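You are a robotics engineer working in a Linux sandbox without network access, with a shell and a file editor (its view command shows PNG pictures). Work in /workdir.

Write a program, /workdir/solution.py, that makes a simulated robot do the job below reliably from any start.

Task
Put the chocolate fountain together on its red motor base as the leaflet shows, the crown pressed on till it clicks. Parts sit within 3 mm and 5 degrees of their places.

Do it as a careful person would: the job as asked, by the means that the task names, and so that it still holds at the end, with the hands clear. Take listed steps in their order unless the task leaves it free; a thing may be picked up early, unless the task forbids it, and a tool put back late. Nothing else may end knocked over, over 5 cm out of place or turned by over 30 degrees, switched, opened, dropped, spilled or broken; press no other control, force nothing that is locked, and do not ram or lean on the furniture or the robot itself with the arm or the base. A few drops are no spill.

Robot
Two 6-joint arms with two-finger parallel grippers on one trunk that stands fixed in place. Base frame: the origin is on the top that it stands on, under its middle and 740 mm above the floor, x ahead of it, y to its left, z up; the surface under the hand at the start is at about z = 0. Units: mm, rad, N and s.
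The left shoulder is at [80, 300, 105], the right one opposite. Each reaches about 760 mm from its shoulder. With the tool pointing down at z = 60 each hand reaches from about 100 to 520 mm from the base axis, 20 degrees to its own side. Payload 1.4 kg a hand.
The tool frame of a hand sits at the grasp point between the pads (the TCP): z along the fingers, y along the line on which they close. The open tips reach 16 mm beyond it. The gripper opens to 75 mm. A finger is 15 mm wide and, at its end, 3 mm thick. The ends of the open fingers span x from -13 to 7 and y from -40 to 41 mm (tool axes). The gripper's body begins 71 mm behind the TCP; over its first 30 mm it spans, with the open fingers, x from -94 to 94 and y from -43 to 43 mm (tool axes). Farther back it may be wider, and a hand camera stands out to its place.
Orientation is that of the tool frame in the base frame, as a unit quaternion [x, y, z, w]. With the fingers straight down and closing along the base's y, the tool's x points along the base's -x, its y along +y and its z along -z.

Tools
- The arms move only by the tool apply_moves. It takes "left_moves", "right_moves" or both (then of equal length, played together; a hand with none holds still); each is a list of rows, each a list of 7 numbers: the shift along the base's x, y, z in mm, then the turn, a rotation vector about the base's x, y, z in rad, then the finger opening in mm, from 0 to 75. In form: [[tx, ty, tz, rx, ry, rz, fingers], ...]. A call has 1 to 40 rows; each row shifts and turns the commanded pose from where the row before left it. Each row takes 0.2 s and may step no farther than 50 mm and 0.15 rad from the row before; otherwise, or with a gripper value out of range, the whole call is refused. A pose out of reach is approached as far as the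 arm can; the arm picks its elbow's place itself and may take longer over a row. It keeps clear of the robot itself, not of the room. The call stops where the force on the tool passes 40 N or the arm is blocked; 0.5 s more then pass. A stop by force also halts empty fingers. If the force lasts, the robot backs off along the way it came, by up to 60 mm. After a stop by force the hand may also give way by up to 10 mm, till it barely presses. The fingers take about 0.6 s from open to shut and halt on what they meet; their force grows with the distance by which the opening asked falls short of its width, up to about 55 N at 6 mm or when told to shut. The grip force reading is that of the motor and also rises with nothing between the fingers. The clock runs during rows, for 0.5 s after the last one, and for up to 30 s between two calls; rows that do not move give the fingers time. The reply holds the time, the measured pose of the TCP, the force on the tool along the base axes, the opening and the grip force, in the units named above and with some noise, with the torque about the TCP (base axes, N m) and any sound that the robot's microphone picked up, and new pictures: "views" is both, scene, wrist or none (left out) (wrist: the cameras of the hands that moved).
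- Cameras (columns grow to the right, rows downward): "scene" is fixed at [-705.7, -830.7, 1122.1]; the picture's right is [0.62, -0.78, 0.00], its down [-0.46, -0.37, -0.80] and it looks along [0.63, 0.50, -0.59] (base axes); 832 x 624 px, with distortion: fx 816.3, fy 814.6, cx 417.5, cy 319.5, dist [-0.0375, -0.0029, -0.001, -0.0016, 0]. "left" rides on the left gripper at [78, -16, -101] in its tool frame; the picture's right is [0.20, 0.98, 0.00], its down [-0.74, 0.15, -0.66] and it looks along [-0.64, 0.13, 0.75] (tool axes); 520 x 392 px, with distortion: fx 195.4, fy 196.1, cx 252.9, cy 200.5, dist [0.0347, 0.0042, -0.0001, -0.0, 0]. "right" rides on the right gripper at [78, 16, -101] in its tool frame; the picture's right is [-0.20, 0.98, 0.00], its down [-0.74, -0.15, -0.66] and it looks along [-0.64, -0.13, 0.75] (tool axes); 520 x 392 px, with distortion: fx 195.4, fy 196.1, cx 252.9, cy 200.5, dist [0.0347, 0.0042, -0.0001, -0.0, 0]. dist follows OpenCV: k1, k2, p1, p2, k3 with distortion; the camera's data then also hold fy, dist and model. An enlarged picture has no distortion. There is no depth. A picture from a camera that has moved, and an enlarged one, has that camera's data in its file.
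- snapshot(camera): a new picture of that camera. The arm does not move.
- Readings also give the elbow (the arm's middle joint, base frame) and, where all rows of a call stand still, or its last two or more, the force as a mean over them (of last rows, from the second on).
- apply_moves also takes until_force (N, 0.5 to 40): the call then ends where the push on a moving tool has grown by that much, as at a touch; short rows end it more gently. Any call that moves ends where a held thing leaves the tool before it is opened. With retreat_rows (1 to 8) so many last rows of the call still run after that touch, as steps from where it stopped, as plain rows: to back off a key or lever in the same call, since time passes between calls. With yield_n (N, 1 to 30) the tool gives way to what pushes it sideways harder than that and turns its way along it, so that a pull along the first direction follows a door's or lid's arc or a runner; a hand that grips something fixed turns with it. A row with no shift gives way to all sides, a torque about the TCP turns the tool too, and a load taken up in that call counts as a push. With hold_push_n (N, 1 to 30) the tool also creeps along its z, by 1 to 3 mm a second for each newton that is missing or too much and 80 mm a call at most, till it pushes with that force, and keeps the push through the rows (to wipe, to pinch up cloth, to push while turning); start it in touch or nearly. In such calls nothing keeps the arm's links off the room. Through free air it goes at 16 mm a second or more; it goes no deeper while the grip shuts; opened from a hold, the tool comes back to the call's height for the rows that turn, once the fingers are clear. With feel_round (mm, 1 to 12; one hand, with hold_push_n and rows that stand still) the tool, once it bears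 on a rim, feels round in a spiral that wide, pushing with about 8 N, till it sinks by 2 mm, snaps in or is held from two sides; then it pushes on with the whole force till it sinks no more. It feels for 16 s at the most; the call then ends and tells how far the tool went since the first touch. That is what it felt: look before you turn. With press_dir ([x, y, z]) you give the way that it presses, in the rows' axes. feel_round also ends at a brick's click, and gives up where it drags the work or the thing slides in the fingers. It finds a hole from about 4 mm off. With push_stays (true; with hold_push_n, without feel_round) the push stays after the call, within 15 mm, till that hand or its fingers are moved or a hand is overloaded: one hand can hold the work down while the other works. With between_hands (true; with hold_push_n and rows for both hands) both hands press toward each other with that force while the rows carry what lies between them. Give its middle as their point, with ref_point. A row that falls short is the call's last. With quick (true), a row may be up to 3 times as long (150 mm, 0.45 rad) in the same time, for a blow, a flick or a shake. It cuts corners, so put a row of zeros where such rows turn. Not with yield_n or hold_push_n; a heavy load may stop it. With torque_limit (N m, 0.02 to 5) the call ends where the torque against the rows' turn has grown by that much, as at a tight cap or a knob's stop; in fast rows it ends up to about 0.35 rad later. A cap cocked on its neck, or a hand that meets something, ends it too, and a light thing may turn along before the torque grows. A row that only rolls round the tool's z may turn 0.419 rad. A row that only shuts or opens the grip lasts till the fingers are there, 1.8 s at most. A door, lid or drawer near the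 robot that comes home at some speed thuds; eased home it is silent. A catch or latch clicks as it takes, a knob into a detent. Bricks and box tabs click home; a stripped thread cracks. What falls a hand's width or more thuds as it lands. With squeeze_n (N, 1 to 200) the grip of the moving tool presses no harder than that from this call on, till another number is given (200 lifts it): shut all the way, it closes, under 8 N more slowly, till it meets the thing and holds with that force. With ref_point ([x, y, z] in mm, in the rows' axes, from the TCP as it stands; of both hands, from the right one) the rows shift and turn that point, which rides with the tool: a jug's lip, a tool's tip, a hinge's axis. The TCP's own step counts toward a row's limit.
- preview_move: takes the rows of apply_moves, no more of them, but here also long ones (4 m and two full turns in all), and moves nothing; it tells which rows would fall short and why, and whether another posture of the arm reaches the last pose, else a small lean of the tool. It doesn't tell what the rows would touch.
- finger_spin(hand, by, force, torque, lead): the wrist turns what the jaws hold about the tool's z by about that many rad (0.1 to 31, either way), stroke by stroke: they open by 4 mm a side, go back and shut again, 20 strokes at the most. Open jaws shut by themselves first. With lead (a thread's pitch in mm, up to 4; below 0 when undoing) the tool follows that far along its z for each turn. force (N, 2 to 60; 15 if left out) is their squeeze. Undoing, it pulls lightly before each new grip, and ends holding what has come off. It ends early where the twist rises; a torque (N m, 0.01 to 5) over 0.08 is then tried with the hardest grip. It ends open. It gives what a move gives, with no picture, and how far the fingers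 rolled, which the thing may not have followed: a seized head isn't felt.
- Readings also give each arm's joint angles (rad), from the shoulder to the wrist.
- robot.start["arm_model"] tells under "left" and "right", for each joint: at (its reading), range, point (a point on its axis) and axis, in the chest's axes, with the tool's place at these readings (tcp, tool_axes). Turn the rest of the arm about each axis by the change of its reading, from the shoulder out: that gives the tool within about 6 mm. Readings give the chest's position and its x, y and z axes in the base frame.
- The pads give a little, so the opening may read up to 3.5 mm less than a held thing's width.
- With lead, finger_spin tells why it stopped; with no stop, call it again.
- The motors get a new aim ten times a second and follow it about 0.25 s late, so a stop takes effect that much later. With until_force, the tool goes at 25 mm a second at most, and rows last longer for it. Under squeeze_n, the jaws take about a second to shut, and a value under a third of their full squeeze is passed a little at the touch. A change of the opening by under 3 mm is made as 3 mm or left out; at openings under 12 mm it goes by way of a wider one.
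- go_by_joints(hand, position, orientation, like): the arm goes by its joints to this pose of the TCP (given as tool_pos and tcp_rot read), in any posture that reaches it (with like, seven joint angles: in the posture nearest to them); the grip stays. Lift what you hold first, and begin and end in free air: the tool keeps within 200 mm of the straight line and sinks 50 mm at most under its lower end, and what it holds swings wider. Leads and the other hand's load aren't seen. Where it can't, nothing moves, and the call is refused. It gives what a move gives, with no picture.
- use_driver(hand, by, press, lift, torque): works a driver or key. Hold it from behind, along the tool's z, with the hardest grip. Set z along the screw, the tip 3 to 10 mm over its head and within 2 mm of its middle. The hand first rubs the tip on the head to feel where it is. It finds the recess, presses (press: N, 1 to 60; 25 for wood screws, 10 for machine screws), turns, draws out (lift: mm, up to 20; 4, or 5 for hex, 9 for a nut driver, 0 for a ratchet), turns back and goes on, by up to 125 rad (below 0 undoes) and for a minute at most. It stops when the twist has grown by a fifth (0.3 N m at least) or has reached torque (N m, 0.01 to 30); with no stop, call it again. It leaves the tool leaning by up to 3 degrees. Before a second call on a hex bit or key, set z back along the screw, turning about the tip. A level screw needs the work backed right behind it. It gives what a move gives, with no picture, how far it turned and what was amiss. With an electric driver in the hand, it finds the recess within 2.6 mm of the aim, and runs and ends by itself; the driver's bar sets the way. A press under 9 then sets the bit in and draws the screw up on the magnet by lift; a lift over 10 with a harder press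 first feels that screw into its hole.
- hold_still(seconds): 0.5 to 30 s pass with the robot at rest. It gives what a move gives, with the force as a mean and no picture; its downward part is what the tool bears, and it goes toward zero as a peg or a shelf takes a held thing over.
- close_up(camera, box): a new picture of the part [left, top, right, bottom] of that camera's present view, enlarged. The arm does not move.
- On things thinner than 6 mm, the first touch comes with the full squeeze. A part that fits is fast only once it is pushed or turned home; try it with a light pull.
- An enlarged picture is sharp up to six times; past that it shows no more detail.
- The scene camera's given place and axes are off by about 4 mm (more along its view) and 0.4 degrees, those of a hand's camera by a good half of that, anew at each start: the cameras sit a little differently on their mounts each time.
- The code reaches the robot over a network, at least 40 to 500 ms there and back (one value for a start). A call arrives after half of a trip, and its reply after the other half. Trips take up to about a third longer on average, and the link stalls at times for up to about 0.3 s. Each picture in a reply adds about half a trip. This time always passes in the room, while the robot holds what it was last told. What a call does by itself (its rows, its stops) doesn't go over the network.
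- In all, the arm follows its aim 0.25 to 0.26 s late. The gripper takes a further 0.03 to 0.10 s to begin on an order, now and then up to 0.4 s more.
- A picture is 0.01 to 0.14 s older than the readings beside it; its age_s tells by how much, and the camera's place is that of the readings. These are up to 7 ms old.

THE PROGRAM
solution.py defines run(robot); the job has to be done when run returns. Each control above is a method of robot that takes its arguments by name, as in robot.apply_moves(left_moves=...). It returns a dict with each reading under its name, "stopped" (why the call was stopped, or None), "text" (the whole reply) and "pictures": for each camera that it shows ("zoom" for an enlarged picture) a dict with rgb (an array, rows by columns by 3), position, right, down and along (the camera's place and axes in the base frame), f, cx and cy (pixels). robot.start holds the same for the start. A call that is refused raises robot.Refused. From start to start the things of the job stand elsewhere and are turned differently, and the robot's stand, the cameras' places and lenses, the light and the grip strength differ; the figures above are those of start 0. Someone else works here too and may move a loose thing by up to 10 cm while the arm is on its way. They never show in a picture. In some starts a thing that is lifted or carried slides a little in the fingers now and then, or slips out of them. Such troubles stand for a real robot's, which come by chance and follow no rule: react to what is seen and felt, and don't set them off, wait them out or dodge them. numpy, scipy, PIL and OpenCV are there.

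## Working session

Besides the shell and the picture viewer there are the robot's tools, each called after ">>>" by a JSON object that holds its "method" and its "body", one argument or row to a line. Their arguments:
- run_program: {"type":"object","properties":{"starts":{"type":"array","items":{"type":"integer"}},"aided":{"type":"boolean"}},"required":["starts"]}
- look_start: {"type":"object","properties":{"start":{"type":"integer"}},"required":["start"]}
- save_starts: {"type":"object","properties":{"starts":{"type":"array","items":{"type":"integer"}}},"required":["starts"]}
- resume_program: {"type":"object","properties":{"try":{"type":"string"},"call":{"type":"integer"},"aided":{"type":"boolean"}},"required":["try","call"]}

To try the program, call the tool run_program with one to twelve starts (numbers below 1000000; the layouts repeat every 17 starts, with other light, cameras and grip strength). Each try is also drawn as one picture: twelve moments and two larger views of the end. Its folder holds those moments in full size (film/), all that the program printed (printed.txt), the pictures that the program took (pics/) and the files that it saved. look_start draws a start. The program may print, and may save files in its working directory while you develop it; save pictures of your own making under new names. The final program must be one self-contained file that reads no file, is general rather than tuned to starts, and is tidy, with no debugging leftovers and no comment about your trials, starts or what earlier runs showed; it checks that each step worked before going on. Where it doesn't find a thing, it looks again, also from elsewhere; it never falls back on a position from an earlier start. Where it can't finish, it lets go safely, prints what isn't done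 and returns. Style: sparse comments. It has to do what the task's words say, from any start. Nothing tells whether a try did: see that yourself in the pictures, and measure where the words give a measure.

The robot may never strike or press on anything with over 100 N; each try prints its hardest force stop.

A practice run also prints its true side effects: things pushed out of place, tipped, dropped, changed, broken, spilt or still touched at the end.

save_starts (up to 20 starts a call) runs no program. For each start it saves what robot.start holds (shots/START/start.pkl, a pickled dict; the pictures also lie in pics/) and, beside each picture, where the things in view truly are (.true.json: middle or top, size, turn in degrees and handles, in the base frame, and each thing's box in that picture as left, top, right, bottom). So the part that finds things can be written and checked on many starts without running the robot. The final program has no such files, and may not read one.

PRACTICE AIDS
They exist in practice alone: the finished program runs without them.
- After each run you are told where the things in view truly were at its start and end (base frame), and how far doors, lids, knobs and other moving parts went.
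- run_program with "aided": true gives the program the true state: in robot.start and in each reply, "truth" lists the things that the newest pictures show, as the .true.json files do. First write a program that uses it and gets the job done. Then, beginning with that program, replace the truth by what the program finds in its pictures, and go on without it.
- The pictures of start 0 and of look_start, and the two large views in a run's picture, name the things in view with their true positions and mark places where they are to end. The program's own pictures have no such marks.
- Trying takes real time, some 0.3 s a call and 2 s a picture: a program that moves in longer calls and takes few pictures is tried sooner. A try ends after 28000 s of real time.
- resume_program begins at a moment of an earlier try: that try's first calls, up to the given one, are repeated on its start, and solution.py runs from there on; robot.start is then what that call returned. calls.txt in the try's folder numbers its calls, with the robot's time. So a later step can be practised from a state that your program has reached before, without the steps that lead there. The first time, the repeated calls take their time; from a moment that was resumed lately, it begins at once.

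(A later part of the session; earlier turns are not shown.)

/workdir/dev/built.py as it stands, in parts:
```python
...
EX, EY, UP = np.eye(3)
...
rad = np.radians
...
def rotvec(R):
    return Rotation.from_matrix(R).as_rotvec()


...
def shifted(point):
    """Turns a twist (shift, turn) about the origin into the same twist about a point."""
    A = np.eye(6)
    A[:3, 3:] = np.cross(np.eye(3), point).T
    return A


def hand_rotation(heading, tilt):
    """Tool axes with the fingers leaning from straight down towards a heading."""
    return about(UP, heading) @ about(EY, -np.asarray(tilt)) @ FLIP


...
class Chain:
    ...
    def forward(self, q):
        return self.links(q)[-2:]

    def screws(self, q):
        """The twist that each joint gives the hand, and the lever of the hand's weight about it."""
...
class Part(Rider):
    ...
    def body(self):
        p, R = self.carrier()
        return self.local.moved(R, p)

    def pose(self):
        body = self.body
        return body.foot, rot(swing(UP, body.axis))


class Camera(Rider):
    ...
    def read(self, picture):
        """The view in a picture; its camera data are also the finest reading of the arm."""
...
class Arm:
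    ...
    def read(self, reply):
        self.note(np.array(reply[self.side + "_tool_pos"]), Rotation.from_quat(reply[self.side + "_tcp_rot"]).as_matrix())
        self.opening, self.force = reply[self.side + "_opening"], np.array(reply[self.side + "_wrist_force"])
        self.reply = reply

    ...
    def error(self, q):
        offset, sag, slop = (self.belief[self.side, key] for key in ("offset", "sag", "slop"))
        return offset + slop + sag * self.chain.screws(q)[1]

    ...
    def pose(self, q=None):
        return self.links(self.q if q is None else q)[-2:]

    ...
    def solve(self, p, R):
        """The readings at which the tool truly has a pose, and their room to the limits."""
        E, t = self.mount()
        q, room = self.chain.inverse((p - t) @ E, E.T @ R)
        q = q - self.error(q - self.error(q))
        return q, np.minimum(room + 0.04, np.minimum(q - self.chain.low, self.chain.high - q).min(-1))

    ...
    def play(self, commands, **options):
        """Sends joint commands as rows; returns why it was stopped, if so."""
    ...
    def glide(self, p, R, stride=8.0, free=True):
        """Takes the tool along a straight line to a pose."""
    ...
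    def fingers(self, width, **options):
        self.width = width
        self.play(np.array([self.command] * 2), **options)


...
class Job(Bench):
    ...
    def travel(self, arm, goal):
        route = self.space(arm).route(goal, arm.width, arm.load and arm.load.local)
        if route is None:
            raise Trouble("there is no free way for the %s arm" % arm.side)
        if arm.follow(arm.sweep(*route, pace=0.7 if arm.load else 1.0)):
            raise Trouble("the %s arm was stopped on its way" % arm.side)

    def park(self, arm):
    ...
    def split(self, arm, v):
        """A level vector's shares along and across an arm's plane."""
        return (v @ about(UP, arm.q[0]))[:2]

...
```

View /workdir/pics/a.png

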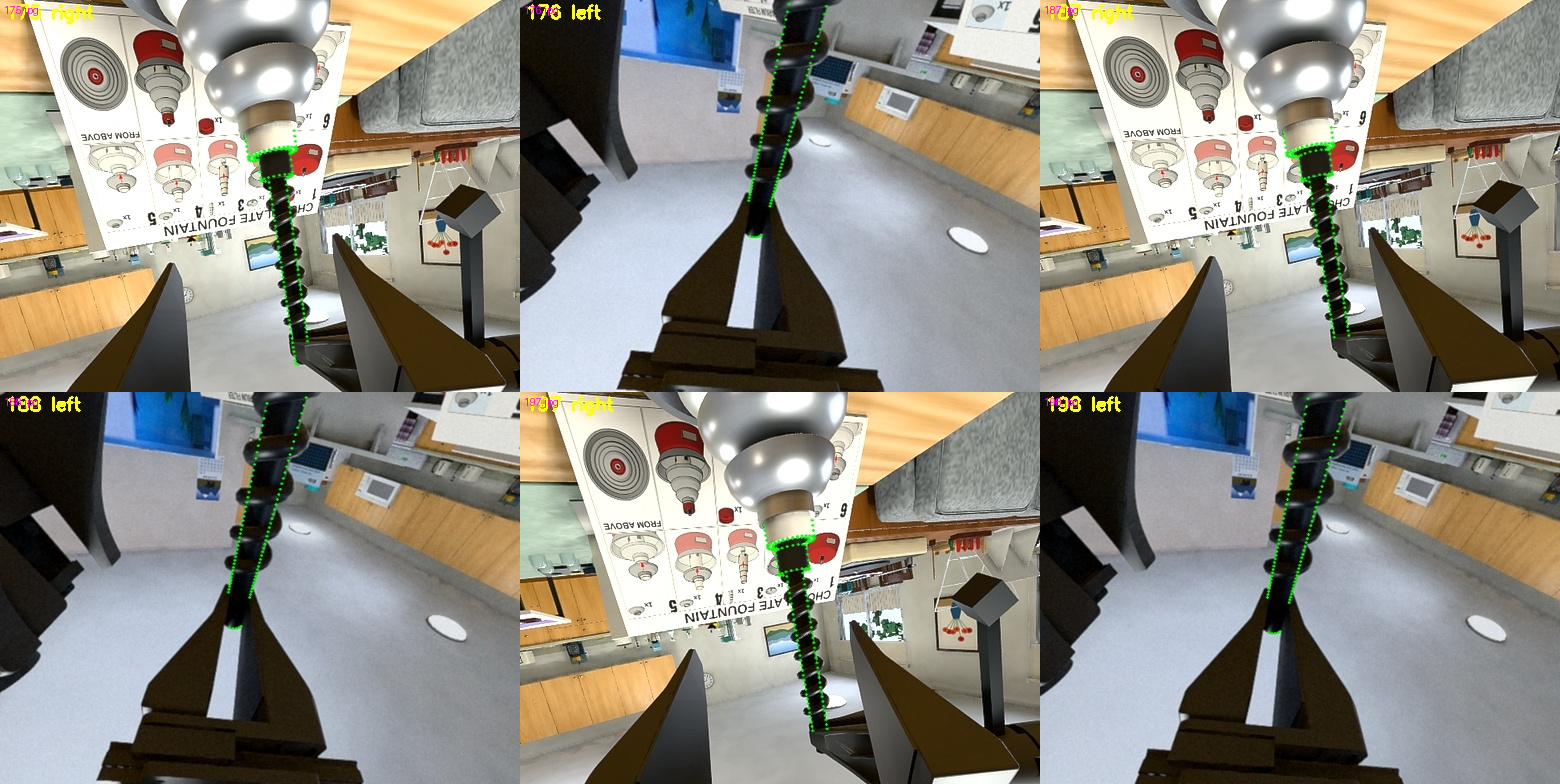

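```bash
cd /workdir; cat > dev/exp_press.py <<'EOF'
from built import *
import devlog
def main(job):
    robot=job.robot;arm=[a for a in job.arms if a.load][0];C=devlog.CFG
    p0,R0=arm.pose()
    def show(tag,r):
        arm.read(r);p,R=arm.pose();robot.snapshot(camera='scene');T=robot.truth
        print(tag,'t',r['clock'],'d',(p-p0).round(1),'rot',np.degrees(rotvec(R@R0.T)).round(1),'F',r.get(arm.side+'_mean force',arm.force),'crown',T['crown']['centre'],T['crown']['tilt'],'tower',T['tower']['tilt'],r['stopped'],[l for l in r['text'].split('\n') if 'sound' in l or 'click' in l])
    arm.fingers(0,squeeze_n=200)
    for F in C['forces']:
        r=robot.apply_moves(**{arm.side+'_moves':[[0,0,0,0,0,0,0]]*C.get('rows',10)},hold_push_n=F,press_dir=[0,0,-1],**C.get('opt',{}));show(F,r)
EOF
echo '{"exp":"exp_press","resume":"027_start5/state_press.pkl","forces":[6,12,18,26],"rows":12}' > dev/cfg.json
```

```text
(no output)
```

>>> {"method": "resume_program", "body": {
  "try": "027_start5",
  "call": 391,
  "aided": true
}}

```text
start 5: the program ran to its end; ended at 523 s after 9 calls; force stops 0; side effects: cf crown is still touched; picture: runs/029_start5/film.png
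truly, at the start (base frame, mm): fountain motor base middle [297.0, 206.0, 51.0], turned -19.0 degrees; fountain basin middle [306.0, 479.0, 19.0], turned -27.0 degrees; fountain tower middle [422.0, 65.0, 77.0], turned 73.0 degrees; large fountain tier middle [234.0, 14.0, 17.0], turned 58.0 degrees; medium fountain tier middle [200.0, -166.0, 17.0], turned 164.0 degrees; small fountain tier middle [487.0, -64.0, 17.0], turned -21.0 degrees; fountain auger middle [464.0, 394.0, 11.0], turned -11.0 degrees; fountain crown middle [477.0, 146.0, 10.0], turned 0.0 degrees; black filter foam middle [425.0, -285.0, 45.0], turned -90.0 degrees; blue filter foam middle [425.0, -375.0, 45.0], turned -90.0 degrees; filter grid middle [285.0, -311.0, 50.0], turned -90.0 degrees; filter grid middle [285.0, -266.0, 50.0], turned -90.0 degrees; filter impeller middle [285.0, -359.0, 27.0], turned -90.0 degrees; drip stand middle [285.0, -315.0, 13.0], turned -90.0 degrees; carbon cartridge middle [425.0, -460.0, 45.0], turned -90.0 degrees; chocolate fountain leaflet middle [633.0, 261.0, 133.0], turned -90.0 degrees
truly, at the end (base frame, mm): fountain motor base middle [305.0, 203.0, 57.0], turned -20.0 degrees; fountain basin middle [311.0, 202.0, 91.0], turned -88.0 degrees; fountain tower middle [330.0, 195.0, 152.0], turned 80.0 degrees; large fountain tier middle [325.0, 197.0, 137.0], turned 80.0 degrees; medium fountain tier middle [334.0, 193.0, 167.0], turned -147.0 degrees; small fountain tier middle [343.0, 190.0, 196.0], turned -3.0 degrees; fountain auger middle [334.0, 193.0, 172.0], turned -27.0 degrees; fountain crown middle [352.0, 186.0, 228.0], turned 57.0 degrees; chocolate fountain leaflet middle [633.0, 261.0, 133.0], turned -90.0 degrees; filter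 grid middle [285.0, -266.0, 50.0], turned -90.0 degrees
6 t 513.0 d [ 3.2 -1.9  0.4] rot [-1.3 -2.7  0.1] F [-1.19, 0.48, 5.09] crown [301.0, 205.0, 227.0] 4 tower 2 None []
12 t 516.3 d [ 8.8 -5.2 -4. ] rot [-2.7 -6.   0.1] F [-3.31, 0.94, 9.57] crown [307.0, 203.0, 227.0] 2 tower 4 None []
18 t 519.5 d [ 24.8 -12.2  -5.8] rot [ -5.7 -12.4   0. ] F [-4.47, 1.23, 13.37] crown [324.0, 196.0, 228.0] 4 tower 10 None []
26 t 522.8 d [ 50.  -22.9 -15.2] rot [ -9.8 -22.    0.2] F [-3.64, 1.2, 16.1] crown [352.0, 186.0, 228.0] 13 tower 17 None []
```

```bash
cd /workdir; cat > dev/exp_stiff.py <<'EOF'
from built import *
import devlog,pickle
def main(job):
    robot=job.robot;D=[]
    for arm,spot,head in zip(job.arms,([250.,130,0],[280.,-170,0]),(-0.3,1.2)):
        R=hand_rotation(head,rad(42));p=np.array(spot)+[0,0,45]
        arm.width=0
        job.travel(arm,arm.solve(p,R)[0]);arm.glide(p-35*UP,R,free=False)
        q0=arm.q.copy();c0=arm.command.copy()
        S=arm.chain.screws(q0)[0]@shifted(arm.chain.forward(q0)[0]).T
        for F in (2,4,7,10,14,18):
            c=c0+S[:,:3]@[0,0,-F]/1000/np.array([80,80,80,20,10,10])
            st=arm.play(np.linspace(arm.command,c,4)[1:]);r=robot.hold_still(seconds=1);arm.read(r)
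            S1=arm.chain.screws(arm.q)[0]@shifted(arm.chain.forward(arm.q)[0]).T
            W=np.r_[np.array(r.get(arm.side+'_mean force',arm.force))/1000,r[arm.side+'_ft_torque']]
            tau=S1@W;lag=arm.command-arm.q;D.append((tau,lag))
            print(F,st,'F',W[:3].round(4)*1000,'tau',tau.round(2),'lag',(lag*1e3).round(),'dq',((arm.q-q0)*1e3).round())
        arm.play(np.linspace(arm.command,c0,6)[1:]);arm.glide(p,R);job.park(arm)
    T,L=map(np.array,zip(*D));print('K',[np.polyfit(L[:,i],-T[:,i],1).round(2) for i in range(6)])
EOF
echo '{"exp":"exp_stiff"}' > dev/cfg.json
```

```text
(no output)
```

>>> {"method": "run_program", "body": {
  "starts": [4],
  "aided": true
}}

```text
start 4: the program ran to its end; ended at 99 s after 45 calls; force stops 0; side effects: none; picture: runs/030_start4/film.png
truly, at the start (base frame, mm): fountain motor base middle [275.0, 188.0, 51.0], turned 153.0 degrees; fountain basin middle [326.0, 415.0, 19.0], turned -5.0 degrees; fountain tower middle [434.0, 88.0, 77.0], turned -167.0 degrees; large fountain tier middle [239.0, -90.0, 17.0], turned -128.0 degrees; medium fountain tier middle [281.0, -264.0, 17.0], turned -144.0 degrees; small fountain tier middle [510.0, -248.0, 17.0], turned -8.0 degrees; fountain auger middle [457.0, 321.0, 11.0], turned 0.0 degrees; fountain crown middle [396.0, -87.0, 10.0], turned 130.0 degrees; black filter foam middle [425.0, -385.0, 45.0], turned -90.0 degrees; filter grid middle [285.0, -366.0, 50.0], turned -90.0 degrees; filter grid middle [285.0, -411.0, 50.0], turned -90.0 degrees; drip stand middle [285.0, -415.0, 13.0], turned -90.0 degrees; blue filter foam middle [425.0, -475.0, 45.0], turned -90.0 degrees; filter impeller middle [285.0, -459.0, 27.0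], turned -90.0 degrees; chocolate fountain leaflet middle [596.0, 136.0, 133.0], turned -94.0 degrees; carbon cartridge middle [425.0, -560.0, 45.0], turned -90.0 degrees
truly, at the end (base frame, mm): fountain motor base middle [274.0, 195.0, 51.0], turned 148.0 degrees; fountain basin middle [326.0, 415.0, 19.0], turned -5.0 degrees; fountain tower middle [434.0, 88.0, 77.0], turned -167.0 degrees; large fountain tier middle [239.0, -90.0, 17.0], turned -128.0 degrees; medium fountain tier middle [281.0, -264.0, 17.0], turned -144.0 degrees; small fountain tier middle [510.0, -248.0, 17.0], turned -8.0 degrees; fountain auger middle [457.0, 321.0, 11.0], turned 0.0 degrees; filter grid middle [285.0, -411.0, 50.0], turned -90.0 degrees; filter grid middle [285.0, -366.0, 50.0], turned -90.0 degrees; filter impeller middle [285.0, -459.0, 27.0], turned -90.0 degrees; drip stand middle [285.0, -415.0, 13.0], turned -90.0 degrees; blue filter foam middle [425.0, -475.0, 45.0], turned -90.0 degrees; black filter foam middle [425.0, -385.0, 45.0], turned -90.0 degrees; carbon cartridge middle [425.0, -560.0, 45.0], turned -90.0 degrees; filter case middle [285.0, -640.0, 60.0], turned -90.0 degrees; filter lid middle [425.0, -755.0, 28.0], turned -90.0 degrees
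2 None F [-6.7 -8.3 12.3] tau [-2.52 -2.73 -4.56 -1.53 -0.86  0.37] lag [ 28.  40.  59. 136.  82. -35.] dq [-3.  3.  7. -9. -1.  1.]
4 None F [-6.5 -9.4 11.9] tau [-2.67 -2.63 -4.67 -1.61 -0.94  0.38] lag [ 29.  42.  60. 154.  90. -27.] dq [ -4.   8.  15. -13. -14.  -8.]
7 None F [ -7.8 -10.4  14.6] tau [-3.06 -3.22 -5.51 -1.86 -1.03  0.34] lag [ 31.  44.  66. 176.  96. -26.] dq [ -5.  15.  22. -14. -28. -10.]
10 None F [ -5.9 -11.6  15.6] tau [-2.96 -3.5  -6.39 -2.26 -1.    0.31] lag [ 33.  47.  76. 199.  92. -31.] dq [ -8.  22.  26. -16. -30.  -7.]
14 None F [ -7.7 -10.2  19.3] tau [-2.91 -4.1  -6.79 -2.14 -0.81  0.28] lag [ 37.  58.  90. 224.  79. -32.] dq [-12.  25.  30. -13. -27.  -8.]
18 None F [ -7.  -10.7  19.6] tau [-2.88 -4.18 -7.1  -2.28 -0.77  0.26] lag [ 38.  70. 108. 252.  69. -35.] dq [-13.  25.  31. -13. -27.  -8.]
2 None F [-3.7 -4.4 11.6] tau [-0.46 -2.1  -1.74  0.17  0.31 -0.13] lag [  4.  30.  27. -30. -19.   1.] dq [ 4. -4.  5. -7. -4. -9.]
4 None F [-5.4 -5.  14.2] tau [-0.37 -2.56 -1.95  0.31  0.44 -0.15] lag [  6.  35.  34. -20. -29.   7.] dq [  2.  -3.   5.  -9.  -5. -15.]
7 None F [-3.7 -5.2 15.7] tau [-0.66 -3.03 -2.95 -0.16  0.4  -0.12] lag [  6.  46.  41.  -1. -43.  13.] dq [  2.  -6.  10. -15.  -8. -21.]
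10 None F [-5.7 -6.7 19.7] tau [-0.7  -3.72 -3.28  0.02  0.55 -0.13] lag [  8.  45.  51.  11. -60.  10.] dq [ -0.   4.  11. -15.  -7. -17.]
14 None F [-7.  -7.9 24.6] tau [-0.73 -4.68 -4.21 -0.06  0.82 -0.14] lag [  9.  60.  60.  34. -79.  13.] dq [ -1.   0.  17. -22. -11. -21.]
18 None F [-7.5 -8.8 28.1] tau [-0.89 -5.38 -5.01 -0.2   0.9  -0.17] lag [  6.  73.  70.  55. -98.  17.] dq [  2.  -2.  22. -27. -15. -24.]
K [array([80.89,  0.16]), array([68.05,  0.13]), array([75.37, -0.14]), array([10.17, -0.04]), array([10.37,  0.01]), array([10.72,  0.02])]
```

```bash
cd /workdir; cat > dev/exp_press.py <<'EOF'
from built import *
import devlog
def main(job):
    robot=job.robot;arm=[a for a in job.arms if a.load][0];C=devlog.CFG
    p0,R0=arm.pose();q0=arm.q.copy();c0=arm.command.copy();part=arm.load
    def show(tag,st):
        r=arm.reply;p,R=arm.pose();robot.snapshot(camera='scene');T=robot.truth
        print(tag,'d',(p-p0).round(1),'rot',np.degrees(rotvec(R@R0.T)).round(1),'dq',((arm.q-q0)*1e3).round(),'F',arm.force,'crown',T['crown']['centre'],T['crown']['tilt'],'tower',T['tower']['tilt'],st,[(k,r[k]) for k in r if 'sound' in k or 'hear' in k])
    arm.fingers(0,squeeze_n=200)
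    S=arm.chain.screws(q0+arm.error(q0))[0]@shifted(part.body.middle).T
    print((S[:,2]/1000).round(3))
    for F in C['forces']:
        c=c0-S[:,2]*F/1000*(1/np.array([80,80,80,10,10,10])+np.array(C['flex'])/1000)
        st=arm.play(np.linspace(arm.command,c,4)[1:]);show(F,st)
        if 'click' in arm.reply['text']: print(arm.reply['text'][-300:])
EOF
echo '{"exp":"exp_press","resume":"027_start5/state_press.pkl","forces":[4,8,12,16,20,25,30,15,0],"flex":[0,0,0,0,0,0]}' > dev/cfg.json
```

```text
(no output)
```

>>> {"method": "resume_program", "body": {
  "try": "027_start5",
  "call": 391,
  "aided": true
}}

```text
start 5: the program ran to its end; ended at 523 s after 19 calls; force stops 0; side effects: cf crown is still touched; picture: runs/031_start5/film.png
truly, at the start (base frame, mm): fountain motor base middle [297.0, 206.0, 51.0], turned -19.0 degrees; fountain basin middle [306.0, 479.0, 19.0], turned -27.0 degrees; fountain tower middle [422.0, 65.0, 77.0], turned 73.0 degrees; large fountain tier middle [234.0, 14.0, 17.0], turned 58.0 degrees; medium fountain tier middle [200.0, -166.0, 17.0], turned 164.0 degrees; small fountain tier middle [487.0, -64.0, 17.0], turned -21.0 degrees; fountain auger middle [464.0, 394.0, 11.0], turned -11.0 degrees; fountain crown middle [477.0, 146.0, 10.0], turned 0.0 degrees; black filter foam middle [425.0, -285.0, 45.0], turned -90.0 degrees; blue filter foam middle [425.0, -375.0, 45.0], turned -90.0 degrees; filter grid middle [285.0, -311.0, 50.0], turned -90.0 degrees; filter grid middle [285.0, -266.0, 50.0], turned -90.0 degrees; filter impeller middle [285.0, -359.0, 27.0], turned -90.0 degrees; drip stand middle [285.0, -315.0, 13.0], turned -90.0 degrees; carbon cartridge middle [425.0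, -460.0, 45.0], turned -90.0 degrees; chocolate fountain leaflet middle [633.0, 261.0, 133.0], turned -90.0 degrees
truly, at the end (base frame, mm): fountain motor base middle [297.0, 206.0, 51.0], turned -19.0 degrees; fountain basin middle [298.0, 206.0, 85.0], turned -88.0 degrees; fountain tower middle [297.0, 207.0, 146.0], turned 83.0 degrees; large fountain tier middle [297.0, 207.0, 130.0], turned 84.0 degrees; medium fountain tier middle [297.0, 206.0, 162.0], turned -145.0 degrees; small fountain tier middle [298.0, 207.0, 192.0], turned 0.0 degrees; fountain auger middle [296.0, 206.0, 168.0], turned -22.0 degrees; fountain crown middle [297.0, 207.0, 224.0], turned 61.0 degrees; chocolate fountain leaflet middle [633.0, 261.0, 133.0], turned -90.0 degrees; filter grid middle [285.0, -266.0, 50.0], turned -90.0 degrees
[ 0.  -0.2 -0.4 -0.1  0.  -0. ]
4 d [-1.1 -1.3 -1.1] rot [-0.1  0.3 -0.2] dq [-6. -0.  3.  1. -1.  4.] F [0.4 0.5 5. ] crown [298.0, 206.0, 225.0] 1 tower 0 None []
8 d [-1.6 -2.  -2.6] rot [-0.1  0.6 -0.2] dq [-7.  2.  5.  2. -3.  7.] F [-0.8 -0.7  7.3] crown [297.0, 206.0, 225.0] 1 tower 0 None []
12 d [-2.1 -1.9 -5.7] rot [-0.1  1.5 -0.2] dq [ -3.   8.   8.   8. -10.   8.] F [ 0.4 -0.3 11.9] crown [297.0, 206.0, 225.0] 1 tower 0 None []
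16 d [-3.4 -2.1 -7. ] rot [-0.1  1.9 -0.3] dq [ -4.   8.  10.  11. -12.   9.] F [ 0.7  0.  13.8] crown [297.0, 207.0, 225.0] 1 tower 0 None []
20 d [-4.8 -3.1 -9.6] rot [-0.1  2.3 -0.4] dq [-10.   7.  18.  11. -12.  14.] F [ 1.6 -0.7 18.2] crown [297.0, 207.0, 224.0] 0 tower 0 None [('heard', 'snap')]
25 d [ -6.   -3.2 -10.9] rot [-0.2  2.7 -0.5] dq [ -9.   6.  21.  14. -17.  15.] F [ 1.8 -1.3 21.2] crown [297.0, 207.0, 224.0] 0 tower 0 None []
30 d [ -6.8  -4.3 -12. ] rot [-0.3  3.2 -0.8] dq [ -8.  10.  21.  18. -26.  15.] F [ 2.1 -0.4 26.3] crown [297.0, 207.0, 224.0] 0 tower 0 None []
15 d [-3.1 -1.6 -7.3] rot [-0.1  1.8 -0.2] dq [ -3.   7.  13.   9. -10.   9.] F [-0.4 -0.7 13.3] crown [297.0, 207.0, 224.0] 0 tower 0 None []
0 d [-0.3  0.3 -1.5] rot [ 0.  -0.   0.2] dq [-2. -4.  8. -4.  4.  2.] F [-0.2 -1.5  1.2] crown [297.0, 207.0, 224.0] 0 tower 0 None []
```

```bash
cd /workdir && wc -l src/*.py dev/*.py && cat src/a_base.py src/b_shapes.py src/c_kin.py
```

```text
    80 src/a_base.py
   141 src/b_shapes.py
    65 src/c_kin.py
   170 src/d_vision.py
   120 src/e_belief.py
   144 src/f_arm.py
   125 src/g_plan.py
   108 src/h_bench.py
   257 src/k_job.py
    10 dev/b2.py
     5 dev/build.py
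  1212 dev/built.py
    60 dev/bundle.py
     5 dev/crop.py
    12 dev/d1.py
    15 dev/d2.py
    16 dev/d3.py
    81 dev/devlog.py
    29 dev/dry.py
    18 dev/err1.py
    35 dev/err2.py
    37 dev/err3.py
    26 dev/exp_close.py
    18 dev/exp_finger.py
    52 dev/exp_fric.py
    67 dev/exp_gather.py
    15 dev/exp_press.py
    19 dev/exp_stiff.py
    41 dev/fake.py
    21 dev/fr1.py
    15 dev/fr2.py
    11 dev/fr3.py
    35 dev/kin0.py
     9 dev/lg.py
     6 dev/load.py
    17 dev/plot.py
    12 dev/raw1.py
    16 dev/reach.py
    32 dev/rect.py
     5 dev/show.py
    14 dev/t1.py
    19 dev/tip1.py
    15 dev/tip2.py
    15 dev/tip3.py
    24 dev/util.py
     8 dev/v1.py
    10 dev/v2.py
    10 dev/v3.py
     7 dev/wrap.py
  3284 total
"""Assembles the chocolate fountain: basin, tower, three tiers, auger, crown."""
import functools

import cv2
import numpy as np
from scipy.linalg import block_diag
from scipy.sparse.csgraph import dijkstra
from scipy.spatial import ConvexHull, KDTree
from scipy.spatial.transform import Rotation

EX, EY, UP = np.eye(3)
FLIP = np.diag([-1.0, 1.0, -1.0])
RNG = np.random.default_rng(0)
norm = np.linalg.norm
rad = np.radians


class Trouble(Exception):
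    """A step did not work out."""


class Lost(Trouble):
    """A part is not where it was expected."""


def unit(v):
    return v / np.maximum(norm(v, axis=-1, keepdims=True), 1e-12)


def rot(w):
    w = np.asarray(w, float)
    return Rotation.from_rotvec(w.reshape(-1, 3)).as_matrix().reshape(w.shape[:-1] + (3, 3))


def rotvec(R):
    return Rotation.from_matrix(R).as_rotvec()


def about(axis, angle):
    return rot(np.multiply.outer(angle, axis))


def apply(R, v):
    return np.einsum("...ij,...j->...i", R, v)


def swing(a, b):
    """Rotation vector of the shortest turn from direction a to direction b."""
    c = np.cross(a, b)
    return unit(c) * np.arctan2(norm(c, axis=-1), (a * b).sum(-1))[..., None]


def level(v):
    return np.asarray(v, float) * [1, 1, 0]


def bearing(v):
    return np.arctan2(v[..., 1], v[..., 0])


def polar(angle):
    return np.stack([np.cos(angle), np.sin(angle), np.zeros_like(angle)], -1)


def combinations(*values):
    return [grid.ravel() for grid in np.meshgrid(*values, indexing="ij")]


def shifted(point):
    """Turns a twist (shift, turn) about the origin into the same twist about a point."""
    A = np.eye(6)
    A[:3, 3:] = np.cross(np.eye(3), point).T
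    return A


def hand_rotation(heading, tilt):
    """Tool axes with the fingers leaning from straight down towards a heading."""
    return about(UP, heading) @ about(EY, -np.asarray(tilt)) @ FLIP


class Shape:
    """A turned part: its section as (radius, height), anticlockwise; a third entry marks a crisp edge."""

    def __init__(self, *section):
        self.rz = np.array([v[:2] for v in section], float)
        self.crisp = np.array([len(v) > 2 for v in section])
        self.step = np.roll(self.rz, -1, 0) - self.rz
        self.normal = unit(self.step[:, ::-1] * [1, -1])
        self.radius, self.height = self.rz.max(0)

    @functools.cache
    def cloud(self, spacing):
        """Points all over the surface."""
        rings = []
        for start, step in zip(self.rz, self.step):
            for r, z in np.linspace(start, start + step, int(norm(step) / spacing) + 1, endpoint=False):
                if all(np.hypot(r - a, z - b) > spacing / 3 for a, b in rings):
                    rings.append((r, z))
        return np.vstack([r * polar(np.linspace(0, 2 * np.pi, int(7 * r / spacing) + 2)[1:]) + z * UP for r, z in rings])

    def contour(self, rho, h, spacing):
        """Points, tangents and outward directions of the edges seen from (rho, 0, h)."""
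        rows = []
        for i, (r, z) in enumerate(self.rz):
            before, after = self.normal[i - 1], self.normal[i]
            if r > 0:
                n = max(int(2 * np.pi * r / spacing), 12)
                phi = (np.arange(n) + 0.5) * 2 * np.pi / n
                f0, f1 = (m[0] * (rho * np.cos(phi) - r) + m[1] * (h - z) > 0 for m in (before, after))
                phi = phi[(f0 != f1) | (f0 & self.crisp[i])]
                rows.append(np.broadcast_arrays(r, z, phi, 0, 1, 0, *unit(before + after)))
            length = norm(self.step[i])
            if after[0] > 0.05 and length > 3:
                cos = (r - after[1] * (h - z) / after[0]) / rho
                if abs(cos) < 0.97:
                    n = max(int(length / spacing), 1)
                    rr, zz = (self.rz[i] + np.outer((np.arange(n) + 0.5) / n, self.step[i])).T
                    dr, dz = self.step[i] / length
                    for phi in (np.arccos(cos), -np.arccos(cos)):
                        rows.append(np.broadcast_arrays(rr, zz, phi, dr, 0, dz, *after))
        r, z, phi, tr, tp, tz, nr, nz = np.hstack([np.array(row, float) for row in rows])
        c, s = np.cos(phi), np.sin(phi)
        return (np.c_[r * c, r * s, z], np.c_[tr * c - tp * s, tr * s + tp * c, tz], np.c_[nr * c, nr * s, nz])

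    def blocks(self, X, D):
        """Which of the sight lines X + t D (0 < t < 1) meet the part."""
        (nr, nz), c = self.normal.T, (self.normal * self.rz).sum(1)
        dd, xd, xx = ((a[:, :2] * b[:, :2]).sum(1)[:, None] for a, b in ((D, D), (X, D), (X, X)))
        u, v = c - nz * X[:, 2:], -nz * D[:, 2:]
        A, B, C = nr ** 2 * dd - v * v, nr ** 2 * xd - u * v, nr ** 2 * xx - u * u
        root = np.sqrt(np.maximum(B * B - A * C, 0))
        hit = np.zeros(len(X), bool)
        for t in (-B + root, -B - root):
            t = t / np.where(np.abs(A) < 1e-9, 1e-9, A)
            r = np.sqrt(np.maximum(dd * t * t + 2 * xd * t + xx, 0)) - self.rz[:, 0]
            z = X[:, 2:] + t * D[:, 2:] - self.rz[:, 1]
            s = (r * self.step[:, 0] + z * self.step[:, 1]) / (self.step ** 2).sum(1)
            hit |= ((t > 0) & (t < 1) & (s >= 0) & (s <= 1) & (np.abs(r * nr + z * nz) < 0.02)).any(1)
        return hit


def tier_shape(bore, *dome):
    return Shape(*dome, (bore + 2.5, 21.1, 1), (bore + 2.5, 33.05, 1), (bore, 33.05, 1), (bore, 18.55, 1),
                 (dome[-1][0] - 1, dome[-1][1] - 2), (dome[0][0] - 2, 0))


SHAPES = {
    "base": Shape((0, 0), (66, 0), (66, 3.2), (70, 3.2), (74, 11.5), (66, 62), (61.4, 66), (7.9, 66, 1), (7.9, 86.5),
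                  (6.7, 88), (4, 88, 1), (4, 99.8), (2.6, 101), (0, 101)),
    "basin": Shape((8.6, 0, 1), (62, 0), (70.8, 5.2), (83.3, 32.5), (87, 35.4), (87, 36.1, 1), (81.4, 34.6, 1),
                   (70.5, 8.3, 1), (12.8, 2.1, 1), (12.8, 18.1, 1), (11.8, 19.1, 1), (8.6, 19.1, 1)),
    "tower": Shape((13.3, 0, 1), (24.5, 0, 1), (24.5, 61.7, 1), (22, 61.7), (22, 93.7, 1), (19.5, 93.7),
                   (19.5, 123.75, 1), (17, 123.75), (17, 154, 1), (13.3, 154, 1)),
    "large": tier_shape(22.5, (60, 0, 1), (58, 8.15, 1), (42, 17)),
    "medium": tier_shape(20, (49, 0, 1), (47.6, 6.2), (36.6, 17.6)),
    "small": tier_shape(17.5, (38, 0, 1), (36, 7.5), (29.8, 17.3)),
    "auger": Shape((5.2, 0, 1), (11.35, 0, 1), (11.35, 16, 1), (6, 16), (6, 160, 1), (0, 160), (0, 14), (5.2, 14)),
    "crown": Shape((17.5, 0), (20, 0, 1), (20, 19.8, 1), (16.1, 19.8, 1), (16.1, 12.2), (8.1, 12.2, 1), (8.1, 9.6),
                   (17.5, 9.6)),
}


class Body:
    """A part in space: the middle of its underside and the direction of its axis."""

    def __init__(self, name, foot, axis=UP):
        self.name, self.shape = name, SHAPES[name]
        self.foot, self.axis = np.array(foot, float), unit(np.array(axis, float))

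    def at(self, height):
        return self.foot + height * self.axis

    @property
    def middle(self):
        return self.at(self.shape.height / 2)

    def moved(self, R=np.eye(3), shift=0.0, pivot=0.0):
        return Body(self.name, R @ (self.foot - pivot) + pivot + shift, R @ self.axis)

    def frame(self, eye):
        side = unit(np.cross(self.axis, eye - self.foot + 1e-6))
        return np.array([np.cross(side, self.axis), side, self.axis])

    def cloud(self, spacing):
        return self.shape.cloud(spacing) @ self.frame(self.foot + [1, 2, 3]) + self.foot

    def contour(self, eye, spacing):
        F = self.frame(eye)
        rho, _, h = F @ (eye - self.foot)
        points, tangents, outward = self.shape.contour(rho, h, spacing)
        return points @ F + self.foot, tangents @ F, outward @ F

    def blocks(self, X, eye):
        F = self.frame(eye)
        return self.shape.blocks((X - self.foot) @ F.T, (eye - X) @ F.T)


class Hull:
    """A convex piece of the robot that may hide things."""

    def __init__(self, corners):
        self.planes = ConvexHull(corners).equations

    def blocks(self, X, eye):
        n, c = self.planes[:, :3], self.planes[:, 3]
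        rate = (eye - X) @ n.T
        t = -(X @ n.T + c) / np.where(np.abs(rate) < 1e-9, 1e-9, rate)
        return np.where(rate < 0, t, 0).max(1, initial=0) < np.where(rate >= 0, t, 1).min(1, initial=1)


class Balls:
    def __init__(self, centres, radii):
        self.centres, self.radii = centres, radii

    def blocks(self, X, eye):
        d, c = X - eye, self.centres - eye
        dd, dc, cc = (d * d).sum(1)[:, None], d @ c.T, (c * c).sum(1)
        t = np.clip(dc / dd, 0, 1)
        return ((cc - 2 * t * dc + t * t * dd < self.radii ** 2) & (cc > self.radii ** 2)).any(1)


class Chain:
    """Kinematics of one arm; angles count from upper arm upright, forearm ahead, fingers down."""
    UPPER = np.array([0, 0, 264.0])
    FORE = np.array([245.0, 0, 60])
    WRIST = np.array([0, 0, -74.0])
    TOOL = np.array([44.0, 0, 166.3])
    SHOULDER = np.array([20.0, 0, 105])
    ZERO = np.array([0, 0, 1, 1, 1, 0]) * np.pi / 2
    USED = [0, 1, 3, 4, 5, 6]

    def __init__(self, model):
        self.foot = level(model["point"][0])
        s = np.sign(model["axis"][0][2])
        self.sign = np.array([s, 1, 1, 1, -s, -s])
        ends = np.array([self.angles(e) for e in np.array(model["range"]).T])
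        self.low, self.high = ends.min(0), ends.max(0)

    def angles(self, reading):
        return self.sign * (np.asarray(reading)[self.USED] - self.ZERO)

    def links(self, q):
        """Shoulder, elbow, wrist, roll centre, TCP and the tool's axes."""
        q = np.asarray(q)
        R = about(UP, q[..., 0])
        points = [self.foot + R @ self.SHOULDER]
        for i, link in enumerate((self.UPPER, self.FORE, self.WRIST)):
            R = R @ about(EY, q[..., i + 1])
            points.append(points[-1] + R @ link)
        R = R @ about(EX, q[..., 4]) @ about(UP, q[..., 5]) @ FLIP
        return points + [points[-1] + R @ self.TOOL, R]

    def forward(self, q):
        return self.links(q)[-2:]

    def screws(self, q):
        """The twist that each joint gives the hand, and the lever of the hand's weight about it."""
        shoulder, elbow, wrist, centre, _, R = self.links(q)
        plane = about(UP, q[..., 0])
        pitch = plane[..., 1]
        side = (plane @ about(EY, q[..., 1:4].sum(-1)))[..., 0]
        axes = np.stack(np.broadcast_arrays(UP, pitch, pitch, pitch, side, -R[..., 2]), -2)
        points = np.stack(np.broadcast_arrays(self.foot, shoulder, elbow, wrist, centre, centre), -2)
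        weight = (centre + 80 * R[..., 2])[..., None, :]
        lever = (np.cross(weight - points, -UP) * axes).sum(-1) / 1000
        return np.concatenate([np.cross(points, axes), axes], -1), lever

    def inverse(self, p, R):
        """Joint angles for TCP poses, and how far they stay from the joints' and the reach's limits."""
        w = p - R @ self.TOOL - self.foot
        yaw = np.arctan2(w[..., 1], w[..., 0])
        M = about(UP, -yaw) @ R @ FLIP
        pitch = np.arctan2(M[..., 0, 2], M[..., 2, 2])
        out = np.hypot(w[..., 0], w[..., 1])
        x = out - self.SHOULDER[0] - self.WRIST[2] * np.sin(pitch)
        z = w[..., 2] - self.SHOULDER[2] - self.WRIST[2] * np.cos(pitch)
        a, b, d = norm(self.UPPER), norm(self.FORE), np.hypot(x, z)
        bend = np.arccos(np.clip((d * d - a * a - b * b) / (2 * a * b), -1, 1))
        q2 = np.arctan2(x, z) - np.arctan2(b * np.sin(bend), a + b * np.cos(bend))
        q3 = bend - np.arctan2(self.FORE[0], self.FORE[2])
        q = np.stack([yaw, q2, q3, pitch - q2 - q3, -np.arcsin(np.clip(M[..., 1, 2], -1, 1)),
                      np.arctan2(M[..., 1, 0], M[..., 1, 1])], -1)
        room = np.minimum(q - self.low, self.high - q).min(-1)
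        return q, np.minimum.reduce([room, (bend - 0.4) / 2, (out - 60) / 200])
```

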